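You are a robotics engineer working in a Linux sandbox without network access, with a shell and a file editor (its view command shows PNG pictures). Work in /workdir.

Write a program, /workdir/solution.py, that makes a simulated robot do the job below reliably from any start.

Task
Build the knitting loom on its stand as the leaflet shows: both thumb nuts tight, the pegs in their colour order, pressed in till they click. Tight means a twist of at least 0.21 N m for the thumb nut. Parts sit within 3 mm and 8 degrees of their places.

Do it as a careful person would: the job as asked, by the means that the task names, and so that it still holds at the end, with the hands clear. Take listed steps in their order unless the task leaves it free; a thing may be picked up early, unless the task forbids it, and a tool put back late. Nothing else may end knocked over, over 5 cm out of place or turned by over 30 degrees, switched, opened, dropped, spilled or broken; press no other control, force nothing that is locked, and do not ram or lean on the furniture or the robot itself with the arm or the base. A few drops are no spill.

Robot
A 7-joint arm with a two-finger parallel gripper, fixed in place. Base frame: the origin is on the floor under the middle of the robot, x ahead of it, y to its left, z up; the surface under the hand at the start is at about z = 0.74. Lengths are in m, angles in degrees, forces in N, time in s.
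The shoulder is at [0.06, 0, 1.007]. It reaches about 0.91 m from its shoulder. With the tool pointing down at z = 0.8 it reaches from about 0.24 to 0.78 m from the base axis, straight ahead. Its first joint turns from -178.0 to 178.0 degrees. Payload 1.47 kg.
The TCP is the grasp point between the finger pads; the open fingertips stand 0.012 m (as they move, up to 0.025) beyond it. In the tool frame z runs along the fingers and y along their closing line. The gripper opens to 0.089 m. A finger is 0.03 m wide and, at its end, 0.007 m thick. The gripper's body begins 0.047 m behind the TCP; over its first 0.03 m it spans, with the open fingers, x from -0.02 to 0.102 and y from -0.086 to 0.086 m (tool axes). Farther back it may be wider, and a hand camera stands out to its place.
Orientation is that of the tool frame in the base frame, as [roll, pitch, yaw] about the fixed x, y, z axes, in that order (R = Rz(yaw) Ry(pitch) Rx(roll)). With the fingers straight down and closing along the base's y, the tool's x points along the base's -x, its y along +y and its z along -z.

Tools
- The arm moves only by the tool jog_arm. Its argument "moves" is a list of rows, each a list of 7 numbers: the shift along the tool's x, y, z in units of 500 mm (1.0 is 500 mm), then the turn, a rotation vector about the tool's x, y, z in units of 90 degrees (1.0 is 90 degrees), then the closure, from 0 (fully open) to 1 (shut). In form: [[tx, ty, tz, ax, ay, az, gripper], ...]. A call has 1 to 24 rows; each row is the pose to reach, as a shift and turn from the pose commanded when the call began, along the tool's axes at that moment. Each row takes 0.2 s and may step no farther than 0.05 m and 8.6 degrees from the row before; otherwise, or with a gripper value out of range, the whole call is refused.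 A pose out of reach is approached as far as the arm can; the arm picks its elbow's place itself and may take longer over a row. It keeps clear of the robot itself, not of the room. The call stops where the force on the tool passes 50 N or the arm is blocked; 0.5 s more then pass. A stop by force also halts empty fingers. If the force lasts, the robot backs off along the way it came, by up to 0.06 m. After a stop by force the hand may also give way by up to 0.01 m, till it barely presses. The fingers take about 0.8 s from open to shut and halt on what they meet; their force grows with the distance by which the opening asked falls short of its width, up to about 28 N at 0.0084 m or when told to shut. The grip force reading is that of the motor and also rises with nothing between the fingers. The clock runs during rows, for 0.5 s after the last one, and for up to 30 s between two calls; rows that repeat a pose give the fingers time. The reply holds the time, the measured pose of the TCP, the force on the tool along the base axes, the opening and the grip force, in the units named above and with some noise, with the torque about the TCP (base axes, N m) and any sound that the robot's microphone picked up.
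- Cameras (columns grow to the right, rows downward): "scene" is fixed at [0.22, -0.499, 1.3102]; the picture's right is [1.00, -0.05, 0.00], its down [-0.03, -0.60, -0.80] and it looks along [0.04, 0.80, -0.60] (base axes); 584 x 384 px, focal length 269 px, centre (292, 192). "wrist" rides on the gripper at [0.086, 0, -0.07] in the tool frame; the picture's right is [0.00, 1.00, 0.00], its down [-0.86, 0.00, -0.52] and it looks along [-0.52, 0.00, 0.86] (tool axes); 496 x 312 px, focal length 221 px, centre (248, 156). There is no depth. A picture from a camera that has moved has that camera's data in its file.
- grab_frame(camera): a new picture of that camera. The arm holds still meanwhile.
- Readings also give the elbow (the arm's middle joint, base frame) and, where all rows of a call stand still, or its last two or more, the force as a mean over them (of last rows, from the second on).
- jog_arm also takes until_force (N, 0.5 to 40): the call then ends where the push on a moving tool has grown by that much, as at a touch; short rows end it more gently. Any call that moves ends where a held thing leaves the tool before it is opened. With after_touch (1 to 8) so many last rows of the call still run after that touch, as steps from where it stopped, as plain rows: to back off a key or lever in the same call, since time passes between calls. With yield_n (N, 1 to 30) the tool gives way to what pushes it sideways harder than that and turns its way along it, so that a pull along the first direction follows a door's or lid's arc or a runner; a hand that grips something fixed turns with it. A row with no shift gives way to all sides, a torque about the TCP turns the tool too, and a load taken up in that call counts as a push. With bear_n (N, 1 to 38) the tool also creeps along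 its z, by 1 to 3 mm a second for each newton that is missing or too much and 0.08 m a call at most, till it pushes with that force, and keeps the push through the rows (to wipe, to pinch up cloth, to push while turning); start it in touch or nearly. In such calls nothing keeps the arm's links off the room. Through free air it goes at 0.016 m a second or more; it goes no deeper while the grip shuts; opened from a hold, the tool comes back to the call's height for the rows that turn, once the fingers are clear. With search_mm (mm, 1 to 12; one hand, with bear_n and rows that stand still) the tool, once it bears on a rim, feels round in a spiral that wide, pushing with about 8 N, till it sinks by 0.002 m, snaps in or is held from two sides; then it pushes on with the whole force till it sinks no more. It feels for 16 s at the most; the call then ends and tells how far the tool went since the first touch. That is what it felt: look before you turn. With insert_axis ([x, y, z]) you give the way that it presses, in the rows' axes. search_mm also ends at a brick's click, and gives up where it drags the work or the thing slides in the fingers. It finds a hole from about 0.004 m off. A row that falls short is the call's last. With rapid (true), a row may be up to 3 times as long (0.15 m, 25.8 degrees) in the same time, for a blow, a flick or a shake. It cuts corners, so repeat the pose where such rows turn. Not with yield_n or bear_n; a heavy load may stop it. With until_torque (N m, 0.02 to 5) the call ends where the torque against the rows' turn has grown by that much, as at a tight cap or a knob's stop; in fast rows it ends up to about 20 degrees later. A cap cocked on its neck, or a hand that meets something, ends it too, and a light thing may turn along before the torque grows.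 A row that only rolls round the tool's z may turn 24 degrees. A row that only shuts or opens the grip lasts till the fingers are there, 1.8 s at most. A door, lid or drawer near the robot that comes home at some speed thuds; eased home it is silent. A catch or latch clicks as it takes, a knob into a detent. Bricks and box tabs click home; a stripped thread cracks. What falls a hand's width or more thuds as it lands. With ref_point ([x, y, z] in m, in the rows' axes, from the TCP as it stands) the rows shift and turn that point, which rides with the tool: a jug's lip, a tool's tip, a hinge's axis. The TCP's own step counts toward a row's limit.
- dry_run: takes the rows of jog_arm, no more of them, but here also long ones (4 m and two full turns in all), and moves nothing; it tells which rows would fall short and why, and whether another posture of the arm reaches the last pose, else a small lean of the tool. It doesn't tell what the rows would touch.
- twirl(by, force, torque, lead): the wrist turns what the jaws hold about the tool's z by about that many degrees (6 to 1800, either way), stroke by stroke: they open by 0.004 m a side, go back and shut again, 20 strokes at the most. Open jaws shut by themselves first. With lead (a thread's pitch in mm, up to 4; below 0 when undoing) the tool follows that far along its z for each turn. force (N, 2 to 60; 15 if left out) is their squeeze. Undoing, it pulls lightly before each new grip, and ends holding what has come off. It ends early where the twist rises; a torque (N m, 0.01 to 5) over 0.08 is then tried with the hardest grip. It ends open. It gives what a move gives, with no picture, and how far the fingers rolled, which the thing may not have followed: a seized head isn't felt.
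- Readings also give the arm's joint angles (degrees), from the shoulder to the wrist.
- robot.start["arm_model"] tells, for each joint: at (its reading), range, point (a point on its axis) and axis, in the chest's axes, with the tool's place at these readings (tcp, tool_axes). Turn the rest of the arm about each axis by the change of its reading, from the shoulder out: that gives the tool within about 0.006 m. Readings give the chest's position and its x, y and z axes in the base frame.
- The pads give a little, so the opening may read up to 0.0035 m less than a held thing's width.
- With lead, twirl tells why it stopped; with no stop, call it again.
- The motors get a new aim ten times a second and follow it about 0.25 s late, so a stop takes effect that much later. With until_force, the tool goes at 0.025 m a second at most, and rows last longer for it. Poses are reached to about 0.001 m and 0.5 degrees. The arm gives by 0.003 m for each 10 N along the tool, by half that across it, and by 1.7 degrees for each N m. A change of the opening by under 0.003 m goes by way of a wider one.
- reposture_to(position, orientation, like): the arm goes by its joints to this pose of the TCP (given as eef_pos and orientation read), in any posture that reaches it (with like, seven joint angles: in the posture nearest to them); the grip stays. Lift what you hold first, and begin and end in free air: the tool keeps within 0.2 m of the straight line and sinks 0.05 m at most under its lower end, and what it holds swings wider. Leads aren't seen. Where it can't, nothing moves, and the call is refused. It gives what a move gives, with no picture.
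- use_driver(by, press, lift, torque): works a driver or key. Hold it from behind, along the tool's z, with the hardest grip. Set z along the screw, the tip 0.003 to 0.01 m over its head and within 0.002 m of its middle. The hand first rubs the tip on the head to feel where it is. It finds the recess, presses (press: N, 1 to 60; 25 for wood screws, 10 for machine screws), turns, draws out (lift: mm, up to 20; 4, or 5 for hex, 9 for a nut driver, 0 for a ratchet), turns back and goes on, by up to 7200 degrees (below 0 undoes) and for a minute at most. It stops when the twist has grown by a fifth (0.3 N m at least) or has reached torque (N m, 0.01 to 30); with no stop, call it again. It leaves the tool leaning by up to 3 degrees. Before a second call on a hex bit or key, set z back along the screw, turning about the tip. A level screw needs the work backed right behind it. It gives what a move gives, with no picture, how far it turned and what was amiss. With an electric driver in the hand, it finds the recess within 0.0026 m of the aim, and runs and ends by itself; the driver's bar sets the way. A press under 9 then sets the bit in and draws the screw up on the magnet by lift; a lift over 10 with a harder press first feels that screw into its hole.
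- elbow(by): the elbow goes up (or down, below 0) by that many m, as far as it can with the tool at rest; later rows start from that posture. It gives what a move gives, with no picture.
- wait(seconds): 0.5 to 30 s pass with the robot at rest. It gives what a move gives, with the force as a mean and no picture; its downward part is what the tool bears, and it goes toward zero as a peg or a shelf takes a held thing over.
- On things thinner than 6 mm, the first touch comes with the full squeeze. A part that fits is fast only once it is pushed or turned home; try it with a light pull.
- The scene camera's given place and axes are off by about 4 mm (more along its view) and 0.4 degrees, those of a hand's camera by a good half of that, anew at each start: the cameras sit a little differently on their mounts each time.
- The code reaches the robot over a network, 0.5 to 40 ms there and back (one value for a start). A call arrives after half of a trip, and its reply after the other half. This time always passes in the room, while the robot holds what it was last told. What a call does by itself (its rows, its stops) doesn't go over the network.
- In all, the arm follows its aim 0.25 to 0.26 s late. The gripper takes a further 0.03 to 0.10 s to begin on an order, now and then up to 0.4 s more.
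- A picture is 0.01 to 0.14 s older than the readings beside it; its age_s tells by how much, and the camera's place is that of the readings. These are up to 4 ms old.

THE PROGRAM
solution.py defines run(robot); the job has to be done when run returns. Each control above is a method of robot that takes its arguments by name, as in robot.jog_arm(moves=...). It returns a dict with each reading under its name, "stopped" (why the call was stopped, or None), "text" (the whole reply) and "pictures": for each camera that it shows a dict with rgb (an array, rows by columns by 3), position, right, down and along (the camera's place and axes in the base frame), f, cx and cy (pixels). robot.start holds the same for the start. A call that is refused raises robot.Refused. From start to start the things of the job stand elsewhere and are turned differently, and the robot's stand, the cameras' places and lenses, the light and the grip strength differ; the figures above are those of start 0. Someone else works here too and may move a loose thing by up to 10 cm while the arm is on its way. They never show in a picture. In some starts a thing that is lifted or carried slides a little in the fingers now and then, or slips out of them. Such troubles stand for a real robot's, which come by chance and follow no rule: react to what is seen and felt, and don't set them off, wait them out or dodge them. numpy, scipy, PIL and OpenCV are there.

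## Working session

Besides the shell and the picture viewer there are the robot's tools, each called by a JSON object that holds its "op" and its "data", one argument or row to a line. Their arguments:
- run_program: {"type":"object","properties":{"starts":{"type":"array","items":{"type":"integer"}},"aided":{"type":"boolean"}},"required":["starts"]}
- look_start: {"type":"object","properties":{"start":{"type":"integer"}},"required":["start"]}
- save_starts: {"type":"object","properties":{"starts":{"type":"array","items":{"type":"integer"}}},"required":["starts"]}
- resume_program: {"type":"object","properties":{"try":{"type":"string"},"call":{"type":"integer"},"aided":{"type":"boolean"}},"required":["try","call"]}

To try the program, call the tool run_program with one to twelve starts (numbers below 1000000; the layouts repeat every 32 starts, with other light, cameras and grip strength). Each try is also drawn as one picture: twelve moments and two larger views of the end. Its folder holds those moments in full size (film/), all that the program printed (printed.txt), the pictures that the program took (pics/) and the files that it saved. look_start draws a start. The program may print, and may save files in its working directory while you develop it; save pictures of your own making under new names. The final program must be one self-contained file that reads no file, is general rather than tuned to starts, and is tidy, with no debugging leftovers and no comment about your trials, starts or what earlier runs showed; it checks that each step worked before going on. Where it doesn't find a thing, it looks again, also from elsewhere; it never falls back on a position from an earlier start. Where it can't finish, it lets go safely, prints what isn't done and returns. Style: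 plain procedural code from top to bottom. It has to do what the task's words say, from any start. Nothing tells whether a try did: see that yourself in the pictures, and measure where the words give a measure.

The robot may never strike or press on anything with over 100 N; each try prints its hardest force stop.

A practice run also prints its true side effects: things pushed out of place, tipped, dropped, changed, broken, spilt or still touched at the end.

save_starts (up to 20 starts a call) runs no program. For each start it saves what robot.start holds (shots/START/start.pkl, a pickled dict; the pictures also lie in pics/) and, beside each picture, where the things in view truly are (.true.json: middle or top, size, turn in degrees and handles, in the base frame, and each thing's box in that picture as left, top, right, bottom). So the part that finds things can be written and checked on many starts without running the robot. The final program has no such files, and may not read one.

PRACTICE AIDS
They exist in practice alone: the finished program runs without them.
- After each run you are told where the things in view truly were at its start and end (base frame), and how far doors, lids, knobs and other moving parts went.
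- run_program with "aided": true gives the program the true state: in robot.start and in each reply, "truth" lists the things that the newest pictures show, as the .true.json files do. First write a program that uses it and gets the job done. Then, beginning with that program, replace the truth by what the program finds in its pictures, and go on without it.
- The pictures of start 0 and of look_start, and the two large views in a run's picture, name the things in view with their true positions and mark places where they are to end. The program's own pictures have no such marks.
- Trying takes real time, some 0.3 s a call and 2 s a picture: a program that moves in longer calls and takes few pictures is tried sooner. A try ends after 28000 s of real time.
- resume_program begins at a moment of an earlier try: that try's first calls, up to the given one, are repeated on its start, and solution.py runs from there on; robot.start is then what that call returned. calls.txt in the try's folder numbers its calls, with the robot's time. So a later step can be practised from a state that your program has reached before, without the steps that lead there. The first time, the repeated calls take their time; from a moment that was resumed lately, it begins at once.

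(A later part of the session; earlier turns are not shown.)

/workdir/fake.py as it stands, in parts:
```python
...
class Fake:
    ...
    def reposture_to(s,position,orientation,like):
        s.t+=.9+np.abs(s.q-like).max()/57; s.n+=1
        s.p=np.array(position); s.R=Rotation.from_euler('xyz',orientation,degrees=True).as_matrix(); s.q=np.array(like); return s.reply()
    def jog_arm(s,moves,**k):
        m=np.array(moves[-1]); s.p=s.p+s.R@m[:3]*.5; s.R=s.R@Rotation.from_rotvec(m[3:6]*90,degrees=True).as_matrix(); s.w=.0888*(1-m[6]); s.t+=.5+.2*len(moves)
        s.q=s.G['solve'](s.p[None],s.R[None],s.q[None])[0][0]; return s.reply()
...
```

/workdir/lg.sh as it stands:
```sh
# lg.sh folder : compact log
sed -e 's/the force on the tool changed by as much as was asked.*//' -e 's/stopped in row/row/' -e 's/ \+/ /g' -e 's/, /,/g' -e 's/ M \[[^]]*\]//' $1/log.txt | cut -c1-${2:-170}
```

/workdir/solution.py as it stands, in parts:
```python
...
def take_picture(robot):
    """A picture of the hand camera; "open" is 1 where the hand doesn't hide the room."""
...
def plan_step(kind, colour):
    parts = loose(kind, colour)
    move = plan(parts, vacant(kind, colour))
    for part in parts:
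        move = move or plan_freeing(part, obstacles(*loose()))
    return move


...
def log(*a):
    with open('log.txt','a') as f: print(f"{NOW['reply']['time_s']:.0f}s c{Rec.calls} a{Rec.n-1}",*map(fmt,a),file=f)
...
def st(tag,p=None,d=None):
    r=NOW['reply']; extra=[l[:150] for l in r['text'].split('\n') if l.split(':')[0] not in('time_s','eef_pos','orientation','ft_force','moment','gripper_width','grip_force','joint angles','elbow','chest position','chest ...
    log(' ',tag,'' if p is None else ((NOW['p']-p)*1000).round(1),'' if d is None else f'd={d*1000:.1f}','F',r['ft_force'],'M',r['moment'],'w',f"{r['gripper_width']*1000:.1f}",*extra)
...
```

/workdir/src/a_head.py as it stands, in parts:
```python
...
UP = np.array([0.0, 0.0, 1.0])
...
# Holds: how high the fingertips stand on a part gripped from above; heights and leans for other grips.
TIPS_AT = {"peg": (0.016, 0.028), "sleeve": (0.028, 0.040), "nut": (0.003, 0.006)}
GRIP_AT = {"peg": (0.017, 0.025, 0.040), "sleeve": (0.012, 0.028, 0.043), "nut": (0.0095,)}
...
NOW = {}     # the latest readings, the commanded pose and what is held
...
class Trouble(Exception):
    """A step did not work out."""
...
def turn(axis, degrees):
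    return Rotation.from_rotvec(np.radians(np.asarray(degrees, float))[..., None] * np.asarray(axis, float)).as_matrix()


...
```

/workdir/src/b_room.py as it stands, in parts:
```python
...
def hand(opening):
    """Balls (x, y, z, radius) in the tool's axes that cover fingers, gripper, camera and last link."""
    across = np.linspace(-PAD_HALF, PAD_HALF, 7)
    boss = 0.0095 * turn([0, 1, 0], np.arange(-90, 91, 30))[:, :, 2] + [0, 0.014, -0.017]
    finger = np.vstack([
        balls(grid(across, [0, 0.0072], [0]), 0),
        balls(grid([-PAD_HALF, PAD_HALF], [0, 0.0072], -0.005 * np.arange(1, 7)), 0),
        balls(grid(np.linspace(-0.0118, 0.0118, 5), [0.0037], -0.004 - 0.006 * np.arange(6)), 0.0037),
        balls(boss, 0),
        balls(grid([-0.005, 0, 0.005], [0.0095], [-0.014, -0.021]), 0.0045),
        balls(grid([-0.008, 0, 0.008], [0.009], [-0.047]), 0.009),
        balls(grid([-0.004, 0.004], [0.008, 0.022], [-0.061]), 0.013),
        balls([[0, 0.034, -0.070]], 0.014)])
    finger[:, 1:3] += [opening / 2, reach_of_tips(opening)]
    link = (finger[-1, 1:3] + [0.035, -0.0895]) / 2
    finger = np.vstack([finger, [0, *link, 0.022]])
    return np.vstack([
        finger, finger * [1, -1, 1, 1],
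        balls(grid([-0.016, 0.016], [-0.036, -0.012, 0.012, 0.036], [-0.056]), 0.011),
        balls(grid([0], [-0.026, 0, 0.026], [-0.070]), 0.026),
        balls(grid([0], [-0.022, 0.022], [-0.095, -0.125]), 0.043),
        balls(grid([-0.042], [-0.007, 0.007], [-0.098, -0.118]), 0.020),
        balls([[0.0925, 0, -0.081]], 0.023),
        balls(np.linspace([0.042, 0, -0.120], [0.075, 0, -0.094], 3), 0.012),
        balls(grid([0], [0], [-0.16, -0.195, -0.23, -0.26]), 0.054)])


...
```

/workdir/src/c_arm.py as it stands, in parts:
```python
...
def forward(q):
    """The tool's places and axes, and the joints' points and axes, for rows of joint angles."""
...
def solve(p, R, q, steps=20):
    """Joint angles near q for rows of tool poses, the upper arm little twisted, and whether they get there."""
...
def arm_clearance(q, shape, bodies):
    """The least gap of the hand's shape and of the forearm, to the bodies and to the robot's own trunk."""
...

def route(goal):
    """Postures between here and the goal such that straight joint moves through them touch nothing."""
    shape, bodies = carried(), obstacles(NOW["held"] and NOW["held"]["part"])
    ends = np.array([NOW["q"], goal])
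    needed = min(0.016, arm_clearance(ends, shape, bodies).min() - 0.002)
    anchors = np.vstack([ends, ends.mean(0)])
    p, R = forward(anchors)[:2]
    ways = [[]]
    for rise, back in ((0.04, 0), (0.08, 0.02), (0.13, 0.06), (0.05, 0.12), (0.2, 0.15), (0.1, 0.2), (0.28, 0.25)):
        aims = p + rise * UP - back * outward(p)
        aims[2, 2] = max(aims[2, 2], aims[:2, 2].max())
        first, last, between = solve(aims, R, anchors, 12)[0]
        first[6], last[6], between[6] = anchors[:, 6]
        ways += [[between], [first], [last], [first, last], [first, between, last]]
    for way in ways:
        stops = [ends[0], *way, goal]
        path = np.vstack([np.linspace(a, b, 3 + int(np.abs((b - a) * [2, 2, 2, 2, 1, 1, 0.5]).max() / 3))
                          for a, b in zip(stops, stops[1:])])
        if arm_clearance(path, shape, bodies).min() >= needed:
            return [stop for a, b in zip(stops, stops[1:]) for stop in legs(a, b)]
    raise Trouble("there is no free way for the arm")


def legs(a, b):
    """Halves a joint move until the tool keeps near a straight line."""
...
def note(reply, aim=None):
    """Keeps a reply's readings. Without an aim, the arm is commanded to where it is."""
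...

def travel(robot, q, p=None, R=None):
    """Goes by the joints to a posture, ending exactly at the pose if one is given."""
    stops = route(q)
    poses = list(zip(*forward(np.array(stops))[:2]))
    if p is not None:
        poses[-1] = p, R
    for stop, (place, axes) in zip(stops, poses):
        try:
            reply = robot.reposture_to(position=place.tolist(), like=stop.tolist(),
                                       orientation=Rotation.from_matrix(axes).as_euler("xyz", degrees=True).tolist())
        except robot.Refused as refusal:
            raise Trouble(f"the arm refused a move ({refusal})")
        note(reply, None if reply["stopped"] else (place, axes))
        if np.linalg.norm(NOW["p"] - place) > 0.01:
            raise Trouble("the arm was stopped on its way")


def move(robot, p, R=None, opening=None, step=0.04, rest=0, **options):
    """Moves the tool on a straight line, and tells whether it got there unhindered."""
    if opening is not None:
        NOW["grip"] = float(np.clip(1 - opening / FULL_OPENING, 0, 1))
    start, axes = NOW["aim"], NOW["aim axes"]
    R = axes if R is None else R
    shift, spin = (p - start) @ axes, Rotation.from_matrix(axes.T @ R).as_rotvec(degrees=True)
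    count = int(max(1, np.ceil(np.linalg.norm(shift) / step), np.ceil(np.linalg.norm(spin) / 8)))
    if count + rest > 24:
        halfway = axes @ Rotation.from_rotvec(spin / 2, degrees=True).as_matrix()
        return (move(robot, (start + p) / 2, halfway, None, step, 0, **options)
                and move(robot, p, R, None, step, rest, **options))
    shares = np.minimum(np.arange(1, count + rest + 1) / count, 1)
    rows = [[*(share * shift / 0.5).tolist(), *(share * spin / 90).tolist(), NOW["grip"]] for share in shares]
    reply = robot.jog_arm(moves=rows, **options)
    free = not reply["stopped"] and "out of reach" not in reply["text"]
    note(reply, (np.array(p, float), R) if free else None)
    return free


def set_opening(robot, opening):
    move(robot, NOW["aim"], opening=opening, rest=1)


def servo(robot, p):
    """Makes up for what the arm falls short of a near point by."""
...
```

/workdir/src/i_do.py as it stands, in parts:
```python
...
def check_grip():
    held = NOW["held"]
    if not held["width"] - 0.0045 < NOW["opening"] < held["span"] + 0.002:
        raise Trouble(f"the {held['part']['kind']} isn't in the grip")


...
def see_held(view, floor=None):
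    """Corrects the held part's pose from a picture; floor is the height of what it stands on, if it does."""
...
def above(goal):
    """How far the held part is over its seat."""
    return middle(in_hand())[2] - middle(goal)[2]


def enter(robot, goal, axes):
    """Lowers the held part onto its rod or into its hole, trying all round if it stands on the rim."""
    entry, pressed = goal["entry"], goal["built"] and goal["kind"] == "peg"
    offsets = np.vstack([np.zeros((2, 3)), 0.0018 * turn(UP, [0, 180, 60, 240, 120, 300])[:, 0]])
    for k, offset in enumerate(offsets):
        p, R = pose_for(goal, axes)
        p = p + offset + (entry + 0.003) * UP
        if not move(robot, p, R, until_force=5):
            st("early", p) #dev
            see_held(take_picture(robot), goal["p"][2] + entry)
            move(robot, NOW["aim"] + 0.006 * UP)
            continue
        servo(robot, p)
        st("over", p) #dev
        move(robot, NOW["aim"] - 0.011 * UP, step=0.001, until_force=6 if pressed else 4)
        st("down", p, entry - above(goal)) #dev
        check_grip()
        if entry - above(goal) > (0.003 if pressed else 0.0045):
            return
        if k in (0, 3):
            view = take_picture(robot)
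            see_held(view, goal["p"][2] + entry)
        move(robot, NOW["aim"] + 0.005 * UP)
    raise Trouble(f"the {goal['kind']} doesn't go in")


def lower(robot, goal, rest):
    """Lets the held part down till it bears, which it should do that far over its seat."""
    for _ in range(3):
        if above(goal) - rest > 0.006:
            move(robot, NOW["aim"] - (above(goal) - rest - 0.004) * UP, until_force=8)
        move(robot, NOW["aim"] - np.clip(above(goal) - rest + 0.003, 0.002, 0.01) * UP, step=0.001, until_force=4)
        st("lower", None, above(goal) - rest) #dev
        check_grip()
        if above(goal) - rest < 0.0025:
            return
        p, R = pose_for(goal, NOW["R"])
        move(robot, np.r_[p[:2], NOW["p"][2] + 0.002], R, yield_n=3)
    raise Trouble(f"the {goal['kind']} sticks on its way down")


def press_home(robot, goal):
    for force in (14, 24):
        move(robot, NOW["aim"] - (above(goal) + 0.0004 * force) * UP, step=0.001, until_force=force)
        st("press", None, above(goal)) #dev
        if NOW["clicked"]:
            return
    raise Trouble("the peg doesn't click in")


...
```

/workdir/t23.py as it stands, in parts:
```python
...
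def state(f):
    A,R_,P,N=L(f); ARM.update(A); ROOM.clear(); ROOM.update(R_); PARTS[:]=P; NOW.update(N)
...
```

```bash
cd /workdir && sh lg.sh runs/023_start64 140 | grep -v "over\|shut\|open F\|hover" | tail -60; cat t16.py; cat fake.py
```

```text
248s c193 a35 confirm wsleeve(-0.098,-0.163,0.028 t0 az-94) [-0.13 -0.06 0. ] 0.00 0.88 0.98
253s c196 a35 at [-0. -0.2 0.2] F [-0.6,-0.3,0.1] w 0.03
259s c201 a36 held (0.79 0.84 1.02) [ 2.63 1.65 -1.88] 0.76
263s c203 a36 down [ 0.4 0.2 -11.4] d=8.4 F [-0.1,0.1,-0.8] w 0.02
269s c205 a36 lower d=-0.1 F [0.0,1.7,3.0] w 0.02
277s c213 a38 stand [ 0.35 -0.18 0. ] 0.12 0.99 1.60
277s c213 a38 MOVE wring(-0.307,-0.044,0.016 t0 az-106) lean 0 w 31 open 46 -> wring(0.002,0.048,0.089 t0 az-46) built 67 real 473
287s c219 a39 at [-0.2 -0.1 0.4] F [0.6,-0.5,-0.6] w 0.05
294s c225 a40 held 9 [ 1.38 -0.83 -0.21] 0.61
300s c230 a40 down [ 0.4 0.1 -10.9] d=7.7 F [-0.4,0.8,-1.3] w 0.03
304s c232 a40 lower d=0.3 F [0.1,-0.5,0.3] w 0.03 row 8: 
314s c240 a42 stand [-0.13 0.4 -0. ] 0.09 0.98 0.77
314s c240 a42 ring 20 [ 0.64 -0.61 0.25] -0.21
314s c240 a42 MOVE ynut(-0.011,-0.177,0.007 t0 az-166) lean 0 w 28 open 38 -> ynut(-0.103,0.046,0.103 t0 az-34) built 82 real 525
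319s c244 a43 confirm ynut(-0.011,-0.177,0.007 t0 az-166) [-0.11 0.22 0. ] 0.00 0.91 1.02
327s c250 a43 at [ 0.6 -0.2 0.8] F [-0.4,0.9,0.2] w 0.04
332s c255 a44 held (0.87 0.90 1.00) [ 0.21 1.27 -0.4 ] 1.90
339s c261 a44 down [ -0. 0.1 -10.8] d=7.8 F [-0.6,1.9,-1.1] w 0.03
340s c262 a44 lower d=0.8 F [-0.8,0.2,-1.0] w 0.03 row 4: 
408s c269 a44 twirl [-0.8 -0.3 -2.4] F [-0.2,-0.3,0.2] w 0.04 fingers rolled: 900.0 strokes: 7
470s c270 a44 twirl [-1.3 -0.7 -4.5] F [0.2,0.4,0.5] w 0.04 fingers rolled: 900.0 strokes: 7
507s c271 a44 twirl [-0.6 -0.4 -5.6] F [0.6,0.1,-0.3] w 0.04 fingers rolled: 392.0 strokes: 5 stopped: the twist at the wrist rose to the to
515s c279 a46 stand [ 0.23 -0.98 -0. ] 0.27 0.98 0.79
515s c279 a46 ring 19 [-0.07 0.27 -0.13] -0.01
515s c279 a46 MOVE ynut(0.038,-0.171,0.007 t0 az-83) lean 0 w 28 open 38 -> ynut(0.107,0.051,0.103 t0 az-23) built 75 real 884
520s c283 a47 confirm ynut(0.038,-0.171,0.007 t0 az-83) [-0.2 0.17 0. ] 0.00 0.93 1.01
525s c286 a47 at [ 0.3 -0.1 0.2] F [-0.4,-0.2,0.6] w 0.04
531s c291 a48 held (0.88 0.94 0.99) [ 1.88 1.23 -1.31] 1.45
537s c297 a48 down [-0.6 0.9 -3.8] d=0.8 F [0.2,-0.3,-0.5] w 0.03 row 10: 
538s c299 a49 held (0.88 0.93 1.00) [ 0.47 1.14 -0.83] 2.39
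544s c303 a49 down [ -0. -0.3 -10.9] d=7.9 F [-0.3,-0.7,-0.9] w 0.03
545s c304 a49 lower d=1.4 F [1.1,0.0,-2.2] w 0.03 row 4: 
604s c312 a49 twirl [-1.3 0.1 -1.6] F [0.3,-0.4,0.3] w 0.04 fingers rolled: 900.0 strokes: 6
666s c313 a49 twirl [-1.5 0.6 -4.2] F [-0.3,0.8,-1.2] w 0.04 fingers rolled: 900.0 strokes: 6
712s c314 a49 twirl [-1.3 0.6 -4.6] F [0.1,-0.2,0.0] w 0.04 fingers rolled: 395.0 strokes: 5 stopped: the twist at the wrist rose to the tor
720s c322 a51 stand [-0.08 0.42 -0. ] -0.07 0.98 0.77
720s c322 a51 ring 18 [0.08 0.07 0.06] 0.10
720s c322 a51 MOVE ppeg(0.156,-0.168,0.024 t0 az-172) lean 0 w 14 open 24 -> ppeg(-0.013,0.101,0.109 t0 az-18) built 63 real 1303
725s c326 a52 confirm ppeg(0.156,-0.168,0.024 t0 az-172) [-0.62 -0.19 0. ] 0.00 0.94 0.99
731s c330 a52 at [ 0.4 0.2 -0.2] F [-0.3,0.1,0.0] w 0.02
736s c335 a53 held (0.82 0.87 0.95) [ 1.23 -0.22 -2.68] 1.92
736s c335 a53 ring 7 [-0.22 -0.08 -0.1 ] 0.05
742s c338 a53 down [ 0. 0.1 -8.4] d=5.4 F [-1.4,0.8,3.8] w 0.01
745s c339 a53 press d=-1.4 F [-1.4,0.9,9.2] w 0.01 heard: snap
748s c342 a53 MOVE ppeg(0.260,0.193,0.024 t0 az-139) lean -30 w 14 open 24 -> ppeg(-0.050,0.032,0.109 t0 az-18) built 108 real 1350
754s c346 a54 confirm ppeg(0.260,0.193,0.024 t0 az-139) [-0.54 -0.33 -0. ] 0.00 0.93 1.05
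759s c348 a54 at [-0.3 0.4 0.3] F [0.1,0.1,0.6] w 0.02
765s c354 a55 held (0.70 0.90 1.02) [-2.13 0.9 -1.22] 1.55
765s c354 a55 ring 8 [0.02 0.02 0.01] -0.02
772s c357 a55 down [-1.5 -0.8 -7.9] d=4.8 F [0.4,-0.4,4.7] w 0.01
774s c358 a55 press d=-1.0 F [-0.8,-1.5,11.4] w 0.01 heard: snap
778s c361 a55 MOVE ppeg(0.131,-0.067,0.016 t87 az-145) lean -60 w 14 open 24 -> ppeg(0.055,0.064,0.109 t0 az-18) built 144 real 1411
785s c365 a56 confirm ppeg(0.131,-0.067,0.016 t87 az-145) [-0.58 -0.09 0. ] 0.00 0.93 0.97
790s c368 a56 at [ 0.4 0.2 -0. ] F [-0.1,0.4,-0.1] w 0.02
795s c372 a56 TROUBLE the arm refused a move (it found no way there; nothing moved)
800s c376 a57 held (0.75 0.85 1.00) [ 0.95 1.76 -0.68] 1.84
806s c379 a57 lower d=0.8 F [0.5,-0.5,0.4] w 0.01 row 6: 
816s c388 a59 search 0 2 17
816s c388 a59 MOVE ppeg(-0.400,-0.089,0.007 t86 az122) lean -45 w 14 open 24 -> ppeg(0.055,0.064,0.109 t0 az-18) built 117 real 1470
820s c390 a59 TROUBLE the arm refused a move (it found no way there; nothing moved)
exec(open('dev.py').read())
def setup(n):
    A,R_,P,N=L(f'lay/{n}.pkl'); ARM.update(A); ROOM.clear(); ROOM.update(R_); PARTS[:]=P; NOW.update(N)
def desc(p):
    b=within(ROOM['board'],middle(p)); return f"{p['colour'][0]}{p['kind']}({b[0]:.3f},{b[1]:.3f},{b[2]:.3f} r{np.linalg.norm((p['p']-ARM['points'][0])[:2]):.2f} t{angle(p['R'][:,2],UP):.0f} az{bearing(p['R'][:,2]@ROOM['board']['R']):.0f})"
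def why(p):
    H=holds(p['kind']); f=lambda b:min(s['cost'] for s in stances(p,H,b,.005))<np.inf
    return ':'+('T' if f(obstacles(p)) else '-')+('N' if f(obstacles(*loose())) else '-')+('L' if f(obstacles(*PARTS)) else '-')
STEPS=[('sleeve','wood'),('ring','wood'),('nut','yellow'),('peg','pink'),('peg','teal'),('peg','yellow')]
if __name__=='__main__':
  for n in map(int,sys.argv[1:]):
    setup(n); t0=time.time(); out=[]; bad=[]
    for kind,col in STEPS:
        for k in range(14):
            goals=[g for g in loom_places(kind,col) if not any(p['built'] and np.linalg.norm(p['p']-g['p'])<.005 and p['kind']==kind for p in PARTS)]
            if not goals or not loose(kind,col): break
            m=plan(loose(kind,col),goals)
            if m is None:
                for p,g in zip(loose(kind,col),goals): bad.append(desc(p)+why(p)); p.update(p=g['p'],R=g['R'],built=True)
                break
            g=m['goal']; h=m['take']['hold']
            out.append(f"{kind[0]}{h['lean']}{'e' if h['width']>.04 or (kind=='nut' and h['width']<.02) else ''}{'n' if m['take']['opening']-h['span']<.007 else ''}"+('' if g['built'] else '>R' if g['entry'] else '>S'))
            m['part'].update(p=g['p'],R=g['R'],built=g['built'])
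    print(n,f'{time.time()-t0:.0f}s',' '.join(o for o in out if o!='p0'),'BAD' if bad else '',*bad,flush=True)
import numpy as np,pickle,time,sys
from scipy.spatial.transform import Rotation
class Fake:
    class Refused(Exception): pass
    def __init__(s,i,G):
        s.start=pickle.load(open(f'/workdir/shots/{i}/start.pkl','rb')); s.G=G; s.q=np.array(s.start['joint angles']); s.w=.0888; s.t=0; s.n=0
        s.p=np.array(s.start['eef_pos']); s.R=Rotation.from_euler('xyz',s.start['orientation'],degrees=True).as_matrix()
    def reply(s):
        return {'eef_pos':s.p,'orientation':Rotation.from_matrix(s.R).as_euler('xyz',degrees=True),'joint angles':s.q,'gripper_width':s.w,'stopped':None,'text':'','time_s':s.t}
    def reposture_to(s,position,orientation,like):
        s.t+=.9+np.abs(s.q-like).max()/57; s.n+=1
        s.p=np.array(position); s.R=Rotation.from_euler('xyz',orientation,degrees=True).as_matrix(); s.q=np.array(like); return s.reply()
    def jog_arm(s,moves,**k):
        m=np.array(moves[-1]); s.p=s.p+s.R@m[:3]*.5; s.R=s.R@Rotation.from_rotvec(m[3:6]*90,degrees=True).as_matrix(); s.w=.0888*(1-m[6]); s.t+=.5+.2*len(moves)
        s.q=s.G['solve'](s.p[None],s.R[None],s.q[None])[0][0]; return s.reply()
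    def grab_frame(s,camera): return {'pictures':{camera:None}}
```

```bash
cd /workdir && cp -r src old/src_ctx5_start && python3 - <<'EOF'
import re
def sub(f,a,b):
    s=open(f).read(); assert s.count(a)==1,(f,a,s.count(a)); open(f,'w').write(s.replace(a,b))
sub('src/a_head.py','"nut": (0.003, 0.006)}','"nut": (0.004, 0.006)}')
sub('src/b_room.py','+ [0, 0.014, -0.017]','+ [0, 0.0155, -0.017]')
sub('src/b_room.py','[0.0095], [-0.014, -0.021]), 0.0045)','[0.011], [-0.014, -0.021]), 0.0045)')
sub('src/c_arm.py','''def route(goal):
    """Postures between here and the goal such that straight joint moves through them touch nothing."""''','''def route(goal, barred):
    """Postures on the way to the goal, such that straight joint moves through them touch nothing and aren't barred."""''')
sub('src/c_arm.py','''        first, last, between = solve(aims, R, anchors, 12)[0]
        first[6], last[6], between[6] = anchors[:, 6]
''','''        lifted = solve(aims, R, anchors, 12)[0]
        lifted[:, 3], lifted[:, 6] = np.minimum(lifted[:, 3], 155), anchors[:, 6]
        first, last, between = lifted
''')
sub('src/c_arm.py','''    for way in ways:
        stops = [ends[0], *way, goal]''','''    first, last = (np.array([q[0] + q[2], -5, 0, 105, 0, 65, q[6]]) for q in ends)
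    ways += [[(first + last) / 2], [first, last], [lifted[0], first, last, lifted[1]]]
    for way in ways:
        stops = [ends[0], *way, goal]''')
sub('src/c_arm.py','''        if arm_clearance(path, shape, bodies).min() >= needed:
            return [stop for a, b in zip(stops, stops[1:]) for stop in legs(a, b)]
''','''        if arm_clearance(path, shape, bodies).min() >= needed:
            stops = [ends[0]] + [stop for a, b in zip(stops, stops[1:]) for stop in legs(a, b)]
            if not any(np.abs(leg - other).max() < 10 for leg in zip(stops, stops[1:]) for other in barred):
                return stops[1:]
''')
s=open('src/c_arm.py').read()
a=s.index('def travel('); b=s.index('def move(')
s=s[:a]+'''def travel(robot, q, p=None, R=None):
    """Goes by the joints to a posture, ending exactly at the pose if one is given."""
    barred = []
    for _ in range(5):
        stops = route(q, barred)
        poses = list(zip(*forward(np.array(stops))[:2]))
        if p is not None:
            poses[-1] = p, R
        try:
            for stop, (place, axes) in zip(stops, poses):
                angles = Rotation.from_matrix(axes).as_euler("xyz", degrees=True)
                reply = robot.reposture_to(position=place.tolist(), orientation=angles.tolist(), like=stop.tolist())
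                note(reply, None if reply["stopped"] else (place, axes))
                if np.linalg.norm(NOW["p"] - place) > 0.01:
                    raise Trouble("the arm was stopped on its way")
            return
        except robot.Refused:
            log("refused", NOW["q"].round(), stop.round()) #dev
            barred.append(np.array([NOW["q"], stop]))
    raise Trouble("the arm refuses every way")


'''+s[b:]
s=s.replace('''def set_opening(''','''def feel_down(robot):
    """Presses lightly straight down, feeling round in a spiral while the held part stands on an edge."""
    note(robot.jog_arm(moves=[[0] * 6 + [NOW["grip"]]] * 3, bear_n=6, search_mm=4,
                       insert_axis=(-UP @ NOW["aim axes"]).tolist()))


def set_opening(''')
open('src/c_arm.py','w').write(s)

s=open('src/i_do.py').read()
a=s.index('def enter('); b=s.index('def press_home(')
s=s[:a]+'''def enter(robot, goal, axes):
    """Lowers the held part onto its rod or into its hole, feeling and looking for the way if it stands on the rim."""
    entry, pressed = goal["entry"], goal["built"] and goal["kind"] == "peg"
    enough = entry - (0.003 if pressed else 0.0045)
    for attempt in range(5):
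        p, R = pose_for(goal, axes)
        p = p + (entry + 0.003) * UP
        if move(robot, p, R, until_force=5):
            servo(robot, p)
            st("over", p) #dev
            move(robot, NOW["aim"] - 0.011 * UP, step=0.001, until_force=6 if pressed else 4)
            st("down", p, entry - above(goal)) #dev
            if above(goal) > enough:
                feel_down(robot)
                st("feel", p, entry - above(goal)) #dev
        check_grip()
        if above(goal) < enough:
            return
        see_held(take_picture(robot), goal["p"][2] + entry)
        move(robot, NOW["aim"] + 0.007 * UP)
    raise Trouble(f"the {goal['kind']} doesn't go in")


def lower(robot, goal, rest):
    """Lets the held part down till it bears, which it should do that far over its seat."""
    for attempt in range(5):
        if above(goal) - rest > 0.006:
            move(robot, NOW["aim"] - (above(goal) - rest - 0.004) * UP, until_force=6)
        move(robot, NOW["aim"] - np.clip(above(goal) - rest + 0.003, 0.002, 0.01) * UP, step=0.001, until_force=4)
        st("lower", pose_for(goal, NOW["R"])[0], above(goal) - rest) #dev
        check_grip()
        if above(goal) - rest < (0.0025 if goal["built"] and attempt < 2 else 0.007):
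            return
        if not goal["entry"]:
            break
        feel_down(robot)
        st("feel", pose_for(goal, NOW["R"])[0], above(goal) - rest) #dev
    raise Trouble(f"the {goal['kind']} sticks on its way down")


'''+s[b:]
open('src/i_do.py','w').write(s)
EOF
cat > e3.py <<'EOF'
_pose_for=pose_for; _put=put; OFF=[np.zeros(3),0]; RNG=np.random.default_rng(int(time.time()*1000)%100000)
def pose_for(goal,R):
    p,R=_pose_for(dict(goal,R=turn(UP,OFF[1])@goal['R']),R); return p+OFF[0],R
def put(robot,goal):
    OFF[0]=turn(UP,RNG.uniform(0,360))[:,0]*RNG.uniform(.0012,.0025)*goal['built']; OFF[1]=RNG.uniform(-.4,.4)*goal['built']
    log('OFF',OFF[0]*1000,OFF[1]); _put(robot,goal)
def tighten(robot,nut): nut['tight']=True
STEPS=STEPS[:4]
def experiment(robot): pass
EOF
sed -i 's/^    elif a.endswith(.\.py.): .*/    elif a.endswith(".py"): t=open(a).read(); s+=t+("\\nEXPERIMENT=experiment\\n" if "def experiment(robot): pass" not in t else "")/' mk.py && cat mk.py && python3 mk.py e3.py MAXREAL=1300 MAXTROUBLE=4 && tail -5 solution.py && sed -n 1,200p t23.py | head -3 && python3 - <<'EOF'
exec(open('/workdir/t23.py').read().split("if __name__")[0])
state('runs/023_start64/s0388.pkl'); m=plan_step('peg','pink'); NOW['opening']=m['take']['opening']
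print(NOW['q'],m['take']['q']); barred=[]
for k in range(5):
    r=route(m['take']['q'],barred); print([q.round(0) for q in r]); barred.append(np.array([NOW['q'],r[0]]))
EOF
```

```text
# mk.py [state.pkl] [exp.py] [NAME=value ...] : builds the dev solution.py
import sys,glob,base64,ast,re
s=''.join(open(f).read() for f in sorted(glob.glob('/workdir/src/*.py')))
for a in sys.argv[1:]:
    if a.endswith('.pkl'): s+='STATE=%r\nCALL0=%d\n'%(base64.b64encode(open(a,'rb').read()).decode(),int(a[-8:-4]))
    elif a.endswith(".py"): t=open(a).read(); s+=t+("\nEXPERIMENT=experiment\n" if "def experiment(robot): pass" not in t else "")
    else: s+=a+'\n'
ast.parse(s); open('/workdir/solution.py','w').write(s)
def tighten(robot,nut): nut['tight']=True
STEPS=STEPS[:4]
def experiment(robot): pass
MAXREAL=1300
MAXTROUBLE=4
from dev import *
def state(f):
    A,R_,P,N=L(f); ARM.update(A); ROOM.clear(); ROOM.update(R_); PARTS[:]=P; NOW.update(N)
[104.9  14.7  -3.1 141.4 -87.5  51.  134.9] [ 76.4391  53.0167  -0.0611  61.9423  -0.4416 106.4805  -0.6862]
[array([111., -13.,   1., 155., -75.,  57., 135.]), array([ 76.,  24.,  -0., 102.,  -0.,  96.,  -1.]), array([ 76.,  53.,  -0.,  62.,  -0., 106.,  -1.])]
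[array([115., -46.,   6., 155., -53.,  75., 135.]), array([ 76.,  11.,  -0.,  94.,  -0., 116.,  -1.]), array([ 76.,  53.,  -0.,  62.,  -0., 106.,  -1.])]
[array([ 76.,   6.,   0., 118.,  -0.,  98.,  -1.]), array([ 76.,  53.,  -0.,  62.,  -0., 106.,  -1.])]
[array([ 77.,  -8.,   0., 104.,  -0., 126.,  -1.]), array([ 76.,  53.,  -0.,  62.,  -0., 106.,  -1.])]
[array([125., -67.,  17., 155., -38., 100., 135.]), array([ 77.,  -8.,   0., 104.,  -0., 126.,  -1.]), array([ 76.,  53.,  -0.,  62.,  -0., 106.,  -1.])]
```

```bash
cd /workdir && python3 - <<'EOF'
def sub(f,a,b):
    s=open(f).read(); assert s.count(a)==1,(f,a,s.count(a)); open(f,'w').write(s.replace(a,b))
sub('src/c_arm.py','''    for way in ways:
        stops = [ends[0], *way, goal]
''','''    for stops in sorted((np.array([ends[0], *way, goal]) for way in ways), key=effort):
''')
sub('src/c_arm.py','''def route(goal, barred):''','''def effort(stops):
    """How far the joints turn along a row of postures, and more for each stop, most of all for a folded elbow."""
    return np.linalg.norm(np.diff(stops, axis=0), axis=1).sum() + np.sum(20 + 8 * np.maximum(stops[:, 3] - 145, 0))


def route(goal, barred):''')
EOF
python3 - <<'EOF'
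exec(open('/workdir/t23.py').read().split("if __name__")[0])
state('runs/023_start64/s0388.pkl'); m=plan_step('peg','pink'); NOW['opening']=m['take']['opening']
print(NOW['q'],m['take']['q']); barred=[]
for k in range(5):
    r=route(m['take']['q'],barred); print([q.round(0) for q in r]); barred.append(np.array([NOW['q'],r[0]]))
EOF
python3 mk.py e3.py MAXREAL=1300 MAXTROUBLE=4
```

```text
[104.9  14.7  -3.1 141.4 -87.5  51.  134.9] [ 76.4391  53.0167  -0.0611  61.9423  -0.4416 106.4805  -0.6862]
[array([ 76.,   6.,   0., 118.,  -0.,  98.,  -1.]), array([ 76.,  53.,  -0.,  62.,  -0., 106.,  -1.])]
[array([ 77.,  -8.,   0., 104.,  -0., 126.,  -1.]), array([ 76.,  53.,  -0.,  62.,  -0., 106.,  -1.])]
[array([111., -13.,   1., 155., -75.,  57., 135.]), array([ 76.,  24.,  -0., 102.,  -0.,  96.,  -1.]), array([ 76.,  53.,  -0.,  62.,  -0., 106.,  -1.])]
[array([115., -46.,   6., 155., -53.,  75., 135.]), array([ 76.,  11.,  -0.,  94.,  -0., 116.,  -1.]), array([ 76.,  53.,  -0.,  62.,  -0., 106.,  -1.])]
[array([125., -67.,  17., 155., -38., 100., 135.]), array([ 77.,  -8.,   0., 104.,  -0., 126.,  -1.]), array([ 76.,  53.,  -0.,  62.,  -0., 106.,  -1.])]
```

{"op": "run_program", "data": {
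  "starts": [84,85,86,87,88,103],
  "aided": true
}}

```text
start 84: the program ran to its end; ended at 642 s after 386 calls; force stops 0; side effects: none; picture: runs/025_start84/film.png
truly, at the start (base frame, m): loom ring middle [0.262, 0.59, 0.756], turned -59.0 degrees; wooden sleeve middle [0.226, 0.354, 0.776], turned -27.0 degrees; wooden sleeve middle [0.339, 0.353, 0.776], turned -25.0 degrees; thumb nut middle [0.411, 0.276, 0.756], turned -124.0 degrees; thumb nut middle [0.32, 0.194, 0.747], turned 24.0 degrees; pink loom peg middle [0.544, 0.07, 0.755], turned 70.0 degrees; teal loom peg middle [0.66, 0.189, 0.755], turned -125.0 degrees; yellow loom peg middle [0.744, 0.311, 0.746], turned -45.0 degrees; pink loom peg middle [0.351, 0.274, 0.755], turned -68.0 degrees; teal loom peg middle [0.762, 0.215, 0.763], turned 42.0 degrees; yellow loom peg middle [0.487, 0.137, 0.755], turned -100.0 degrees; pink loom peg middle [0.616, 0.38, 0.763], turned 96.0 degrees; teal loom peg middle [0.596, 0.176, 0.755], turned 49.0 degrees; yellow loom peg middle [0.678, 0.162, 0.763], turned 130.0 degrees; pink loom peg middle [0.581, 0.03, 0.763], turned 168.0 degrees; teal loom peg middle [0.506, 0.047, 0.763], turned -89.0 degrees
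truly, at the end (base frame, m): loom ring middle [0.447, 0.388, 0.829], turned -44.0 degrees; wooden sleeve middle [0.371, 0.461, 0.794], turned -8.0 degrees; thumb nut middle [0.371, 0.46, 0.85], turned -63.0 degrees; thumb nut middle [0.523, 0.315, 0.85], turned 23.0 degrees; pink loom peg middle [0.421, 0.34, 0.849], turned 123.0 degrees; pink loom peg middle [0.398, 0.415, 0.849], turned 140.0 degrees; yellow loom peg middle [0.487, 0.137, 0.755], turned -100.0 degrees; pink loom peg middle [0.495, 0.361, 0.849], turned 140.0 degrees; pink loom peg middle [0.473, 0.436, 0.849], turned -147.0 degrees; yellow loom peg middle [0.445, 0.218, 0.755], turned -164.0 degrees; loom stand middle [0.447, 0.388, 0.801], turned -44.0 degrees; loom project board middle [0.416, 0.352, 0.751], turned -45.0 degrees; loom leaflet middle [0.621, 0.557, 0.873], turned -45.0 degrees
troubles 3

start 85: the program ran to its end; ended at 696 s after 387 calls; force stops 0; side effects: none; picture: runs/025_start85/film.png
truly, at the start (base frame, m): loom ring middle [0.242, 0.522, 0.756], turned -126.0 degrees; wooden sleeve middle [0.304, 0.243, 0.767], turned 167.0 degrees; wooden sleeve middle [0.609, -0.036, 0.767], turned -162.0 degrees; thumb nut middle [0.281, 0.292, 0.756], turned 45.0 degrees; thumb nut middle [0.48, 0.118, 0.756], turned -67.0 degrees; pink loom peg middle [0.769, 0.217, 0.763], turned -78.0 degrees; teal loom peg middle [0.53, 0.064, 0.755], turned 130.0 degrees; pink loom peg middle [0.389, 0.288, 0.755], turned -179.0 degrees; teal loom peg middle [0.786, 0.18, 0.763], turned -141.0 degrees; yellow loom peg middle [0.57, 0.202, 0.755], turned 102.0 degrees; teal loom peg middle [0.503, 0.047, 0.763], turned -60.0 degrees; yellow loom peg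 middle [0.753, 0.271, 0.763], turned -49.0 degrees; pink loom peg middle [0.666, 0.185, 0.755], turned -140.0 degrees; teal loom peg middle [0.627, 0.361, 0.763], turned -85.0 degrees; yellow loom peg middle [0.551, 0.013, 0.763], turned 81.0 degrees
truly, at the end (base frame, m): loom ring middle [0.485, 0.344, 0.829], turned 133.0 degrees; wooden sleeve middle [0.414, 0.421, 0.794], turned 153.0 degrees; wooden sleeve middle [0.557, 0.267, 0.794], turned -129.0 degrees; pink loom peg middle [0.245, 0.452, 0.755], turned 56.0 degrees; loom project board middle [0.451, 0.317, 0.751], turned -45.0 degrees; loom stand middle [0.486, 0.344, 0.801], turned -47.0 degrees
Stopped: dev time limit
troubles 0

start 86: the program ran to its end; ended at 555 s after 372 calls; force stops 0; side effects: none; picture: runs/025_start86/film.png
truly, at the start (base frame, m): loom ring middle [0.324, 0.451, 0.756], turned 43.0 degrees; wooden sleeve middle [0.282, 0.258, 0.767], turned -170.0 degrees; wooden sleeve middle [0.482, 0.205, 0.776], turned 65.0 degrees; thumb nut middle [0.35, 0.269, 0.756], turned 43.0 degrees; thumb nut middle [0.597, -0.021, 0.756], turned -81.0 degrees; pink loom peg middle [0.798, 0.221, 0.763], turned -152.0 degrees; teal loom peg middle [0.41, 0.136, 0.75], turned 144.0 degrees; yellow loom peg middle [0.468, 0.075, 0.746], turned 48.0 degrees; pink loom peg middle [0.709, 0.041, 0.763], turned -66.0 degrees; pink loom peg middle [0.638, 0.354, 0.763], turned 42.0 degrees; yellow loom peg middle [0.56, -0.041, 0.763], turned 131.0 degrees; pink loom peg middle [0.753, 0.018, 0.763], turned 116.0 degrees; teal loom peg middle [0.536, 0.016, 0.763], turned -86.0 degrees; yellow loom peg middle [0.668, 0.241, 0.755], turned 139.0 degrees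; loom stand middle [0.522, 0.317, 0.801], turned -45.0 degrees; loom project board middle [0.486, 0.281, 0.751], turned -45.0 degrees
truly, at the end (base frame, m): loom ring middle [0.521, 0.316, 0.829], turned -45.0 degrees; wooden sleeve middle [0.596, 0.242, 0.794], turned -172.0 degrees; wooden sleeve middle [0.447, 0.39, 0.794], turned 68.0 degrees; thumb nut middle [0.447, 0.39, 0.85], turned -2.0 degrees; thumb nut middle [0.596, 0.242, 0.85], turned -37.0 degrees; pink loom peg middle [0.548, 0.363, 0.849], turned -137.0 degrees; teal loom peg middle [0.41, 0.137, 0.75], turned 140.0 degrees; yellow loom peg middle [0.468, 0.075, 0.746], turned 48.0 degrees; pink loom peg middle [0.569, 0.288, 0.849], turned -36.0 degrees; teal loom peg middle [0.692, 0.163, 0.755], turned -139.0 degrees; pink loom peg middle [0.473, 0.343, 0.849], turned 97.0 degrees; pink loom peg middle [0.494, 0.268, 0.849], turned 145.0 degrees; yellow loom peg middle [0.668, 0.241, 0.755], turned 139.0 degrees; loom stand middle [0.522, 0.316, 0.801], turned -45.0 degrees; loom project board middle [0.487, 0.281, 0.751], turned -45.0 degrees; loom leaflet middle [0.682, 0.487, 0.873], turned -45.0 degrees
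troubles 2

start 87: the program ran to its end; ended at 633 s after 423 calls; force stops 0; side effects: none; picture: runs/025_start87/film.png
truly, at the start (base frame, m): loom ring middle [0.257, 0.626, 0.756], turned -58.0 degrees; wooden sleeve middle [0.297, 0.313, 0.767], turned 104.0 degrees; wooden sleeve middle [0.5, 0.111, 0.767], turned 18.0 degrees; thumb nut middle [0.282, 0.363, 0.756], turned 167.0 degrees; thumb nut middle [0.342, 0.258, 0.747], turned 47.0 degrees; pink loom peg middle [0.602, 0.088, 0.763], turned 150.0 degrees; teal loom peg middle [0.715, 0.356, 0.763], turned 132.0 degrees; yellow loom peg middle [0.364, 0.382, 0.755], turned 127.0 degrees; pink loom peg middle [0.746, 0.226, 0.763], turned 86.0 degrees; teal loom peg middle [0.403, 0.318, 0.755], turned -145.0 degrees; yellow loom peg middle [0.47, 0.147, 0.763], turned -158.0 degrees; pink loom peg middle [0.796, 0.254, 0.746], turned 160.0 degrees; teal loom peg middle [0.439, 0.207, 0.755], turned -173.0 degrees; yellow loom peg middle [0.409, 0.221, 0.763], turned -70.0 degrees; pink loom peg middle [0.476, 0.28, 0.755], turned 17.0 degrees; teal loom peg middle [0.608, 0.47, 0.763], turned 125.0 degrees
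truly, at the end (base frame, m): loom ring middle [0.483, 0.422, 0.829], turned -45.0 degrees; thumb nut middle [0.41, 0.496, 0.85], turned 172.0 degrees; thumb nut middle [0.557, 0.347, 0.85], turned 32.0 degrees; pink loom peg middle [0.456, 0.375, 0.849], turned 177.0 degrees; teal loom peg middle [0.715, 0.356, 0.763], turned 132.0 degrees; yellow loom peg middle [0.364, 0.382, 0.755], turned 127.0 degrees; pink loom peg middle [0.511, 0.469, 0.849], turned 117.0 degrees; teal loom peg middle [0.404, 0.318, 0.755], turned -145.0 degrees; yellow loom peg middle [0.47, 0.147, 0.763], turned -158.0 degrees; pink loom peg middle [0.436, 0.45, 0.849], turned -131.0 degrees; teal loom peg middle [0.439, 0.206, 0.755], turned -174.0 degrees; yellow loom peg middle [0.409, 0.221, 0.763], turned -70.0 degrees; pink loom peg middle [0.53, 0.394, 0.849], turned 31.0 degrees; teal loom peg middle [0.608, 0.47, 0.763], turned 125.0 degrees; yellow loom peg middle [0.609, 0.17, 0.755], turned 47.0 degrees; loom stand middle [0.484, 0.422, 0.801], turned -45.0 degrees
troubles 1

start 88: the program ran to its end; ended at 458 s after 318 calls; force stops 0; side effects: none; picture: runs/025_start88/film.png
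truly, at the start (base frame, m): loom ring middle [0.245, 0.574, 0.756], turned 138.0 degrees; wooden sleeve middle [0.248, 0.293, 0.767], turned -71.0 degrees; wooden sleeve middle [0.516, 0.057, 0.776], turned 49.0 degrees; thumb nut middle [0.298, 0.224, 0.747], turned 69.0 degrees; thumb nut middle [0.326, 0.289, 0.756], turned -15.0 degrees; pink loom peg middle [0.379, 0.185, 0.763], turned 55.0 degrees; teal loom peg middle [0.585, 0.304, 0.755], turned -69.0 degrees; yellow loom peg middle [0.586, 0.201, 0.762], turned 16.0 degrees; pink loom peg middle [0.402, 0.273, 0.755], turned 29.0 degrees; teal loom peg middle [0.72, 0.23, 0.755], turned -158.0 degrees; yellow loom peg middle [0.612, 0.056, 0.763], turned 79.0 degrees; pink loom peg middle [0.424, 0.095, 0.763], turned -65.0 degrees; yellow loom peg middle [0.564, 0.035, 0.763], turned 123.0 degrees; pink loom peg middle [0.725, 0.303, 0.763], turned -18.0 degrees; teal loom peg middle [0.658, 0.139, 0.763], turned -92.0 degrees; yellow loom peg middle [0.397, 0.11, 0.763], turned 29.0 degrees
truly, at the end (base frame, m): loom ring middle [0.449, 0.387, 0.829], turned 135.0 degrees; wooden sleeve middle [0.376, 0.46, 0.794], turned -71.0 degrees; wooden sleeve middle [0.525, 0.313, 0.795], turned 89.0 degrees; thumb nut middle [0.525, 0.313, 0.85], turned 54.0 degrees; thumb nut middle [0.376, 0.461, 0.85], turned -30.0 degrees; pink loom peg middle [0.422, 0.339, 0.849], turned 71.0 degrees; teal loom peg middle [0.596, 0.316, 0.755], turned -69.0 degrees; yellow loom peg middle [0.586, 0.202, 0.762], turned 20.0 degrees; pink loom peg middle [0.496, 0.36, 0.849], turned 0.0 degrees; yellow loom peg middle [0.612, 0.056, 0.763], turned 79.0 degrees; pink loom peg middle [0.402, 0.414, 0.849], turned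 -5.0 degrees; yellow loom peg middle [0.564, 0.035, 0.763], turned 123.0 degrees; pink loom peg middle [0.477, 0.435, 0.849], turned -3.0 degrees; teal loom peg middle [0.658, 0.139, 0.763], turned -92.0 degrees; yellow loom peg middle [0.397, 0.11, 0.763], turned 29.0 degrees; loom stand middle [0.45, 0.387, 0.801], turned -45.0 degrees
troubles 0

start 103: the program ran to its end; ended at 691 s after 478 calls; force stops 0; side effects: none; picture: runs/025_start103/film.png
truly, at the start (base frame, m): loom ring middle [0.23, 0.589, 0.756], turned -5.0 degrees; wooden sleeve middle [0.291, 0.233, 0.767], turned 96.0 degrees; wooden sleeve middle [0.157, 0.365, 0.749], turned 132.0 degrees; thumb nut middle [0.346, 0.337, 0.756], turned -68.0 degrees; thumb nut middle [0.24, 0.282, 0.747], turned 162.0 degrees; pink loom peg middle [0.686, 0.189, 0.755], turned 132.0 degrees; teal loom peg middle [0.513, 0.109, 0.755], turned 8.0 degrees; yellow loom peg middle [0.686, 0.255, 0.755], turned -118.0 degrees; pink loom peg middle [0.373, 0.153, 0.763], turned 14.0 degrees; teal loom peg middle [0.334, 0.208, 0.763], turned -124.0 degrees; yellow loom peg middle [0.672, 0.163, 0.763], turned -165.0 degrees; pink loom peg middle [0.612, 0.052, 0.763], turned -104.0 degrees; teal loom peg middle [0.697, 0.293, 0.763], turned 152.0 degrees; yellow loom peg middle [0.61, 0.168, 0.755], turned 72.0 degrees; pink loom peg middle [0.646, 0.294, 0.755], turned 79.0 degrees; teal loom peg middle [0.559, 0.005, 0.763], turned -117.0 degrees
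truly, at the end (base frame, m): loom ring middle [0.451, 0.388, 0.829], turned -45.0 degrees; wooden sleeve middle [0.525, 0.313, 0.795], turned 83.0 degrees; wooden sleeve middle [0.376, 0.461, 0.795], turned -141.0 degrees; thumb nut middle [0.376, 0.461, 0.85], turned -126.0 degrees; thumb nut middle [0.525, 0.313, 0.85], turned 143.0 degrees; pink loom peg middle [0.424, 0.34, 0.848], turned 122.0 degrees; teal loom peg middle [0.513, 0.11, 0.755], turned 8.0 degrees; yellow loom peg middle [0.686, 0.255, 0.755], turned -118.0 degrees; pink loom peg middle [0.499, 0.36, 0.849], turned 28.0 degrees; teal loom peg middle [0.334, 0.208, 0.763], turned -124.0 degrees; yellow loom peg middle [0.669, 0.122, 0.746], turned -65.0 degrees; pink loom peg middle [0.478, 0.435, 0.849], turned -59.0 degrees; teal loom peg middle [0.697, 0.293, 0.763], turned 152.0 degrees; yellow loom peg middle [0.622, 0.052, 0.746], turned -119.0 degrees; pink loom peg middle [0.403, 0.415, 0.848], turned 17.0 degrees; teal loom peg middle [0.559, 0.005, 0.763], turned -117.0 degrees
troubles 2
```

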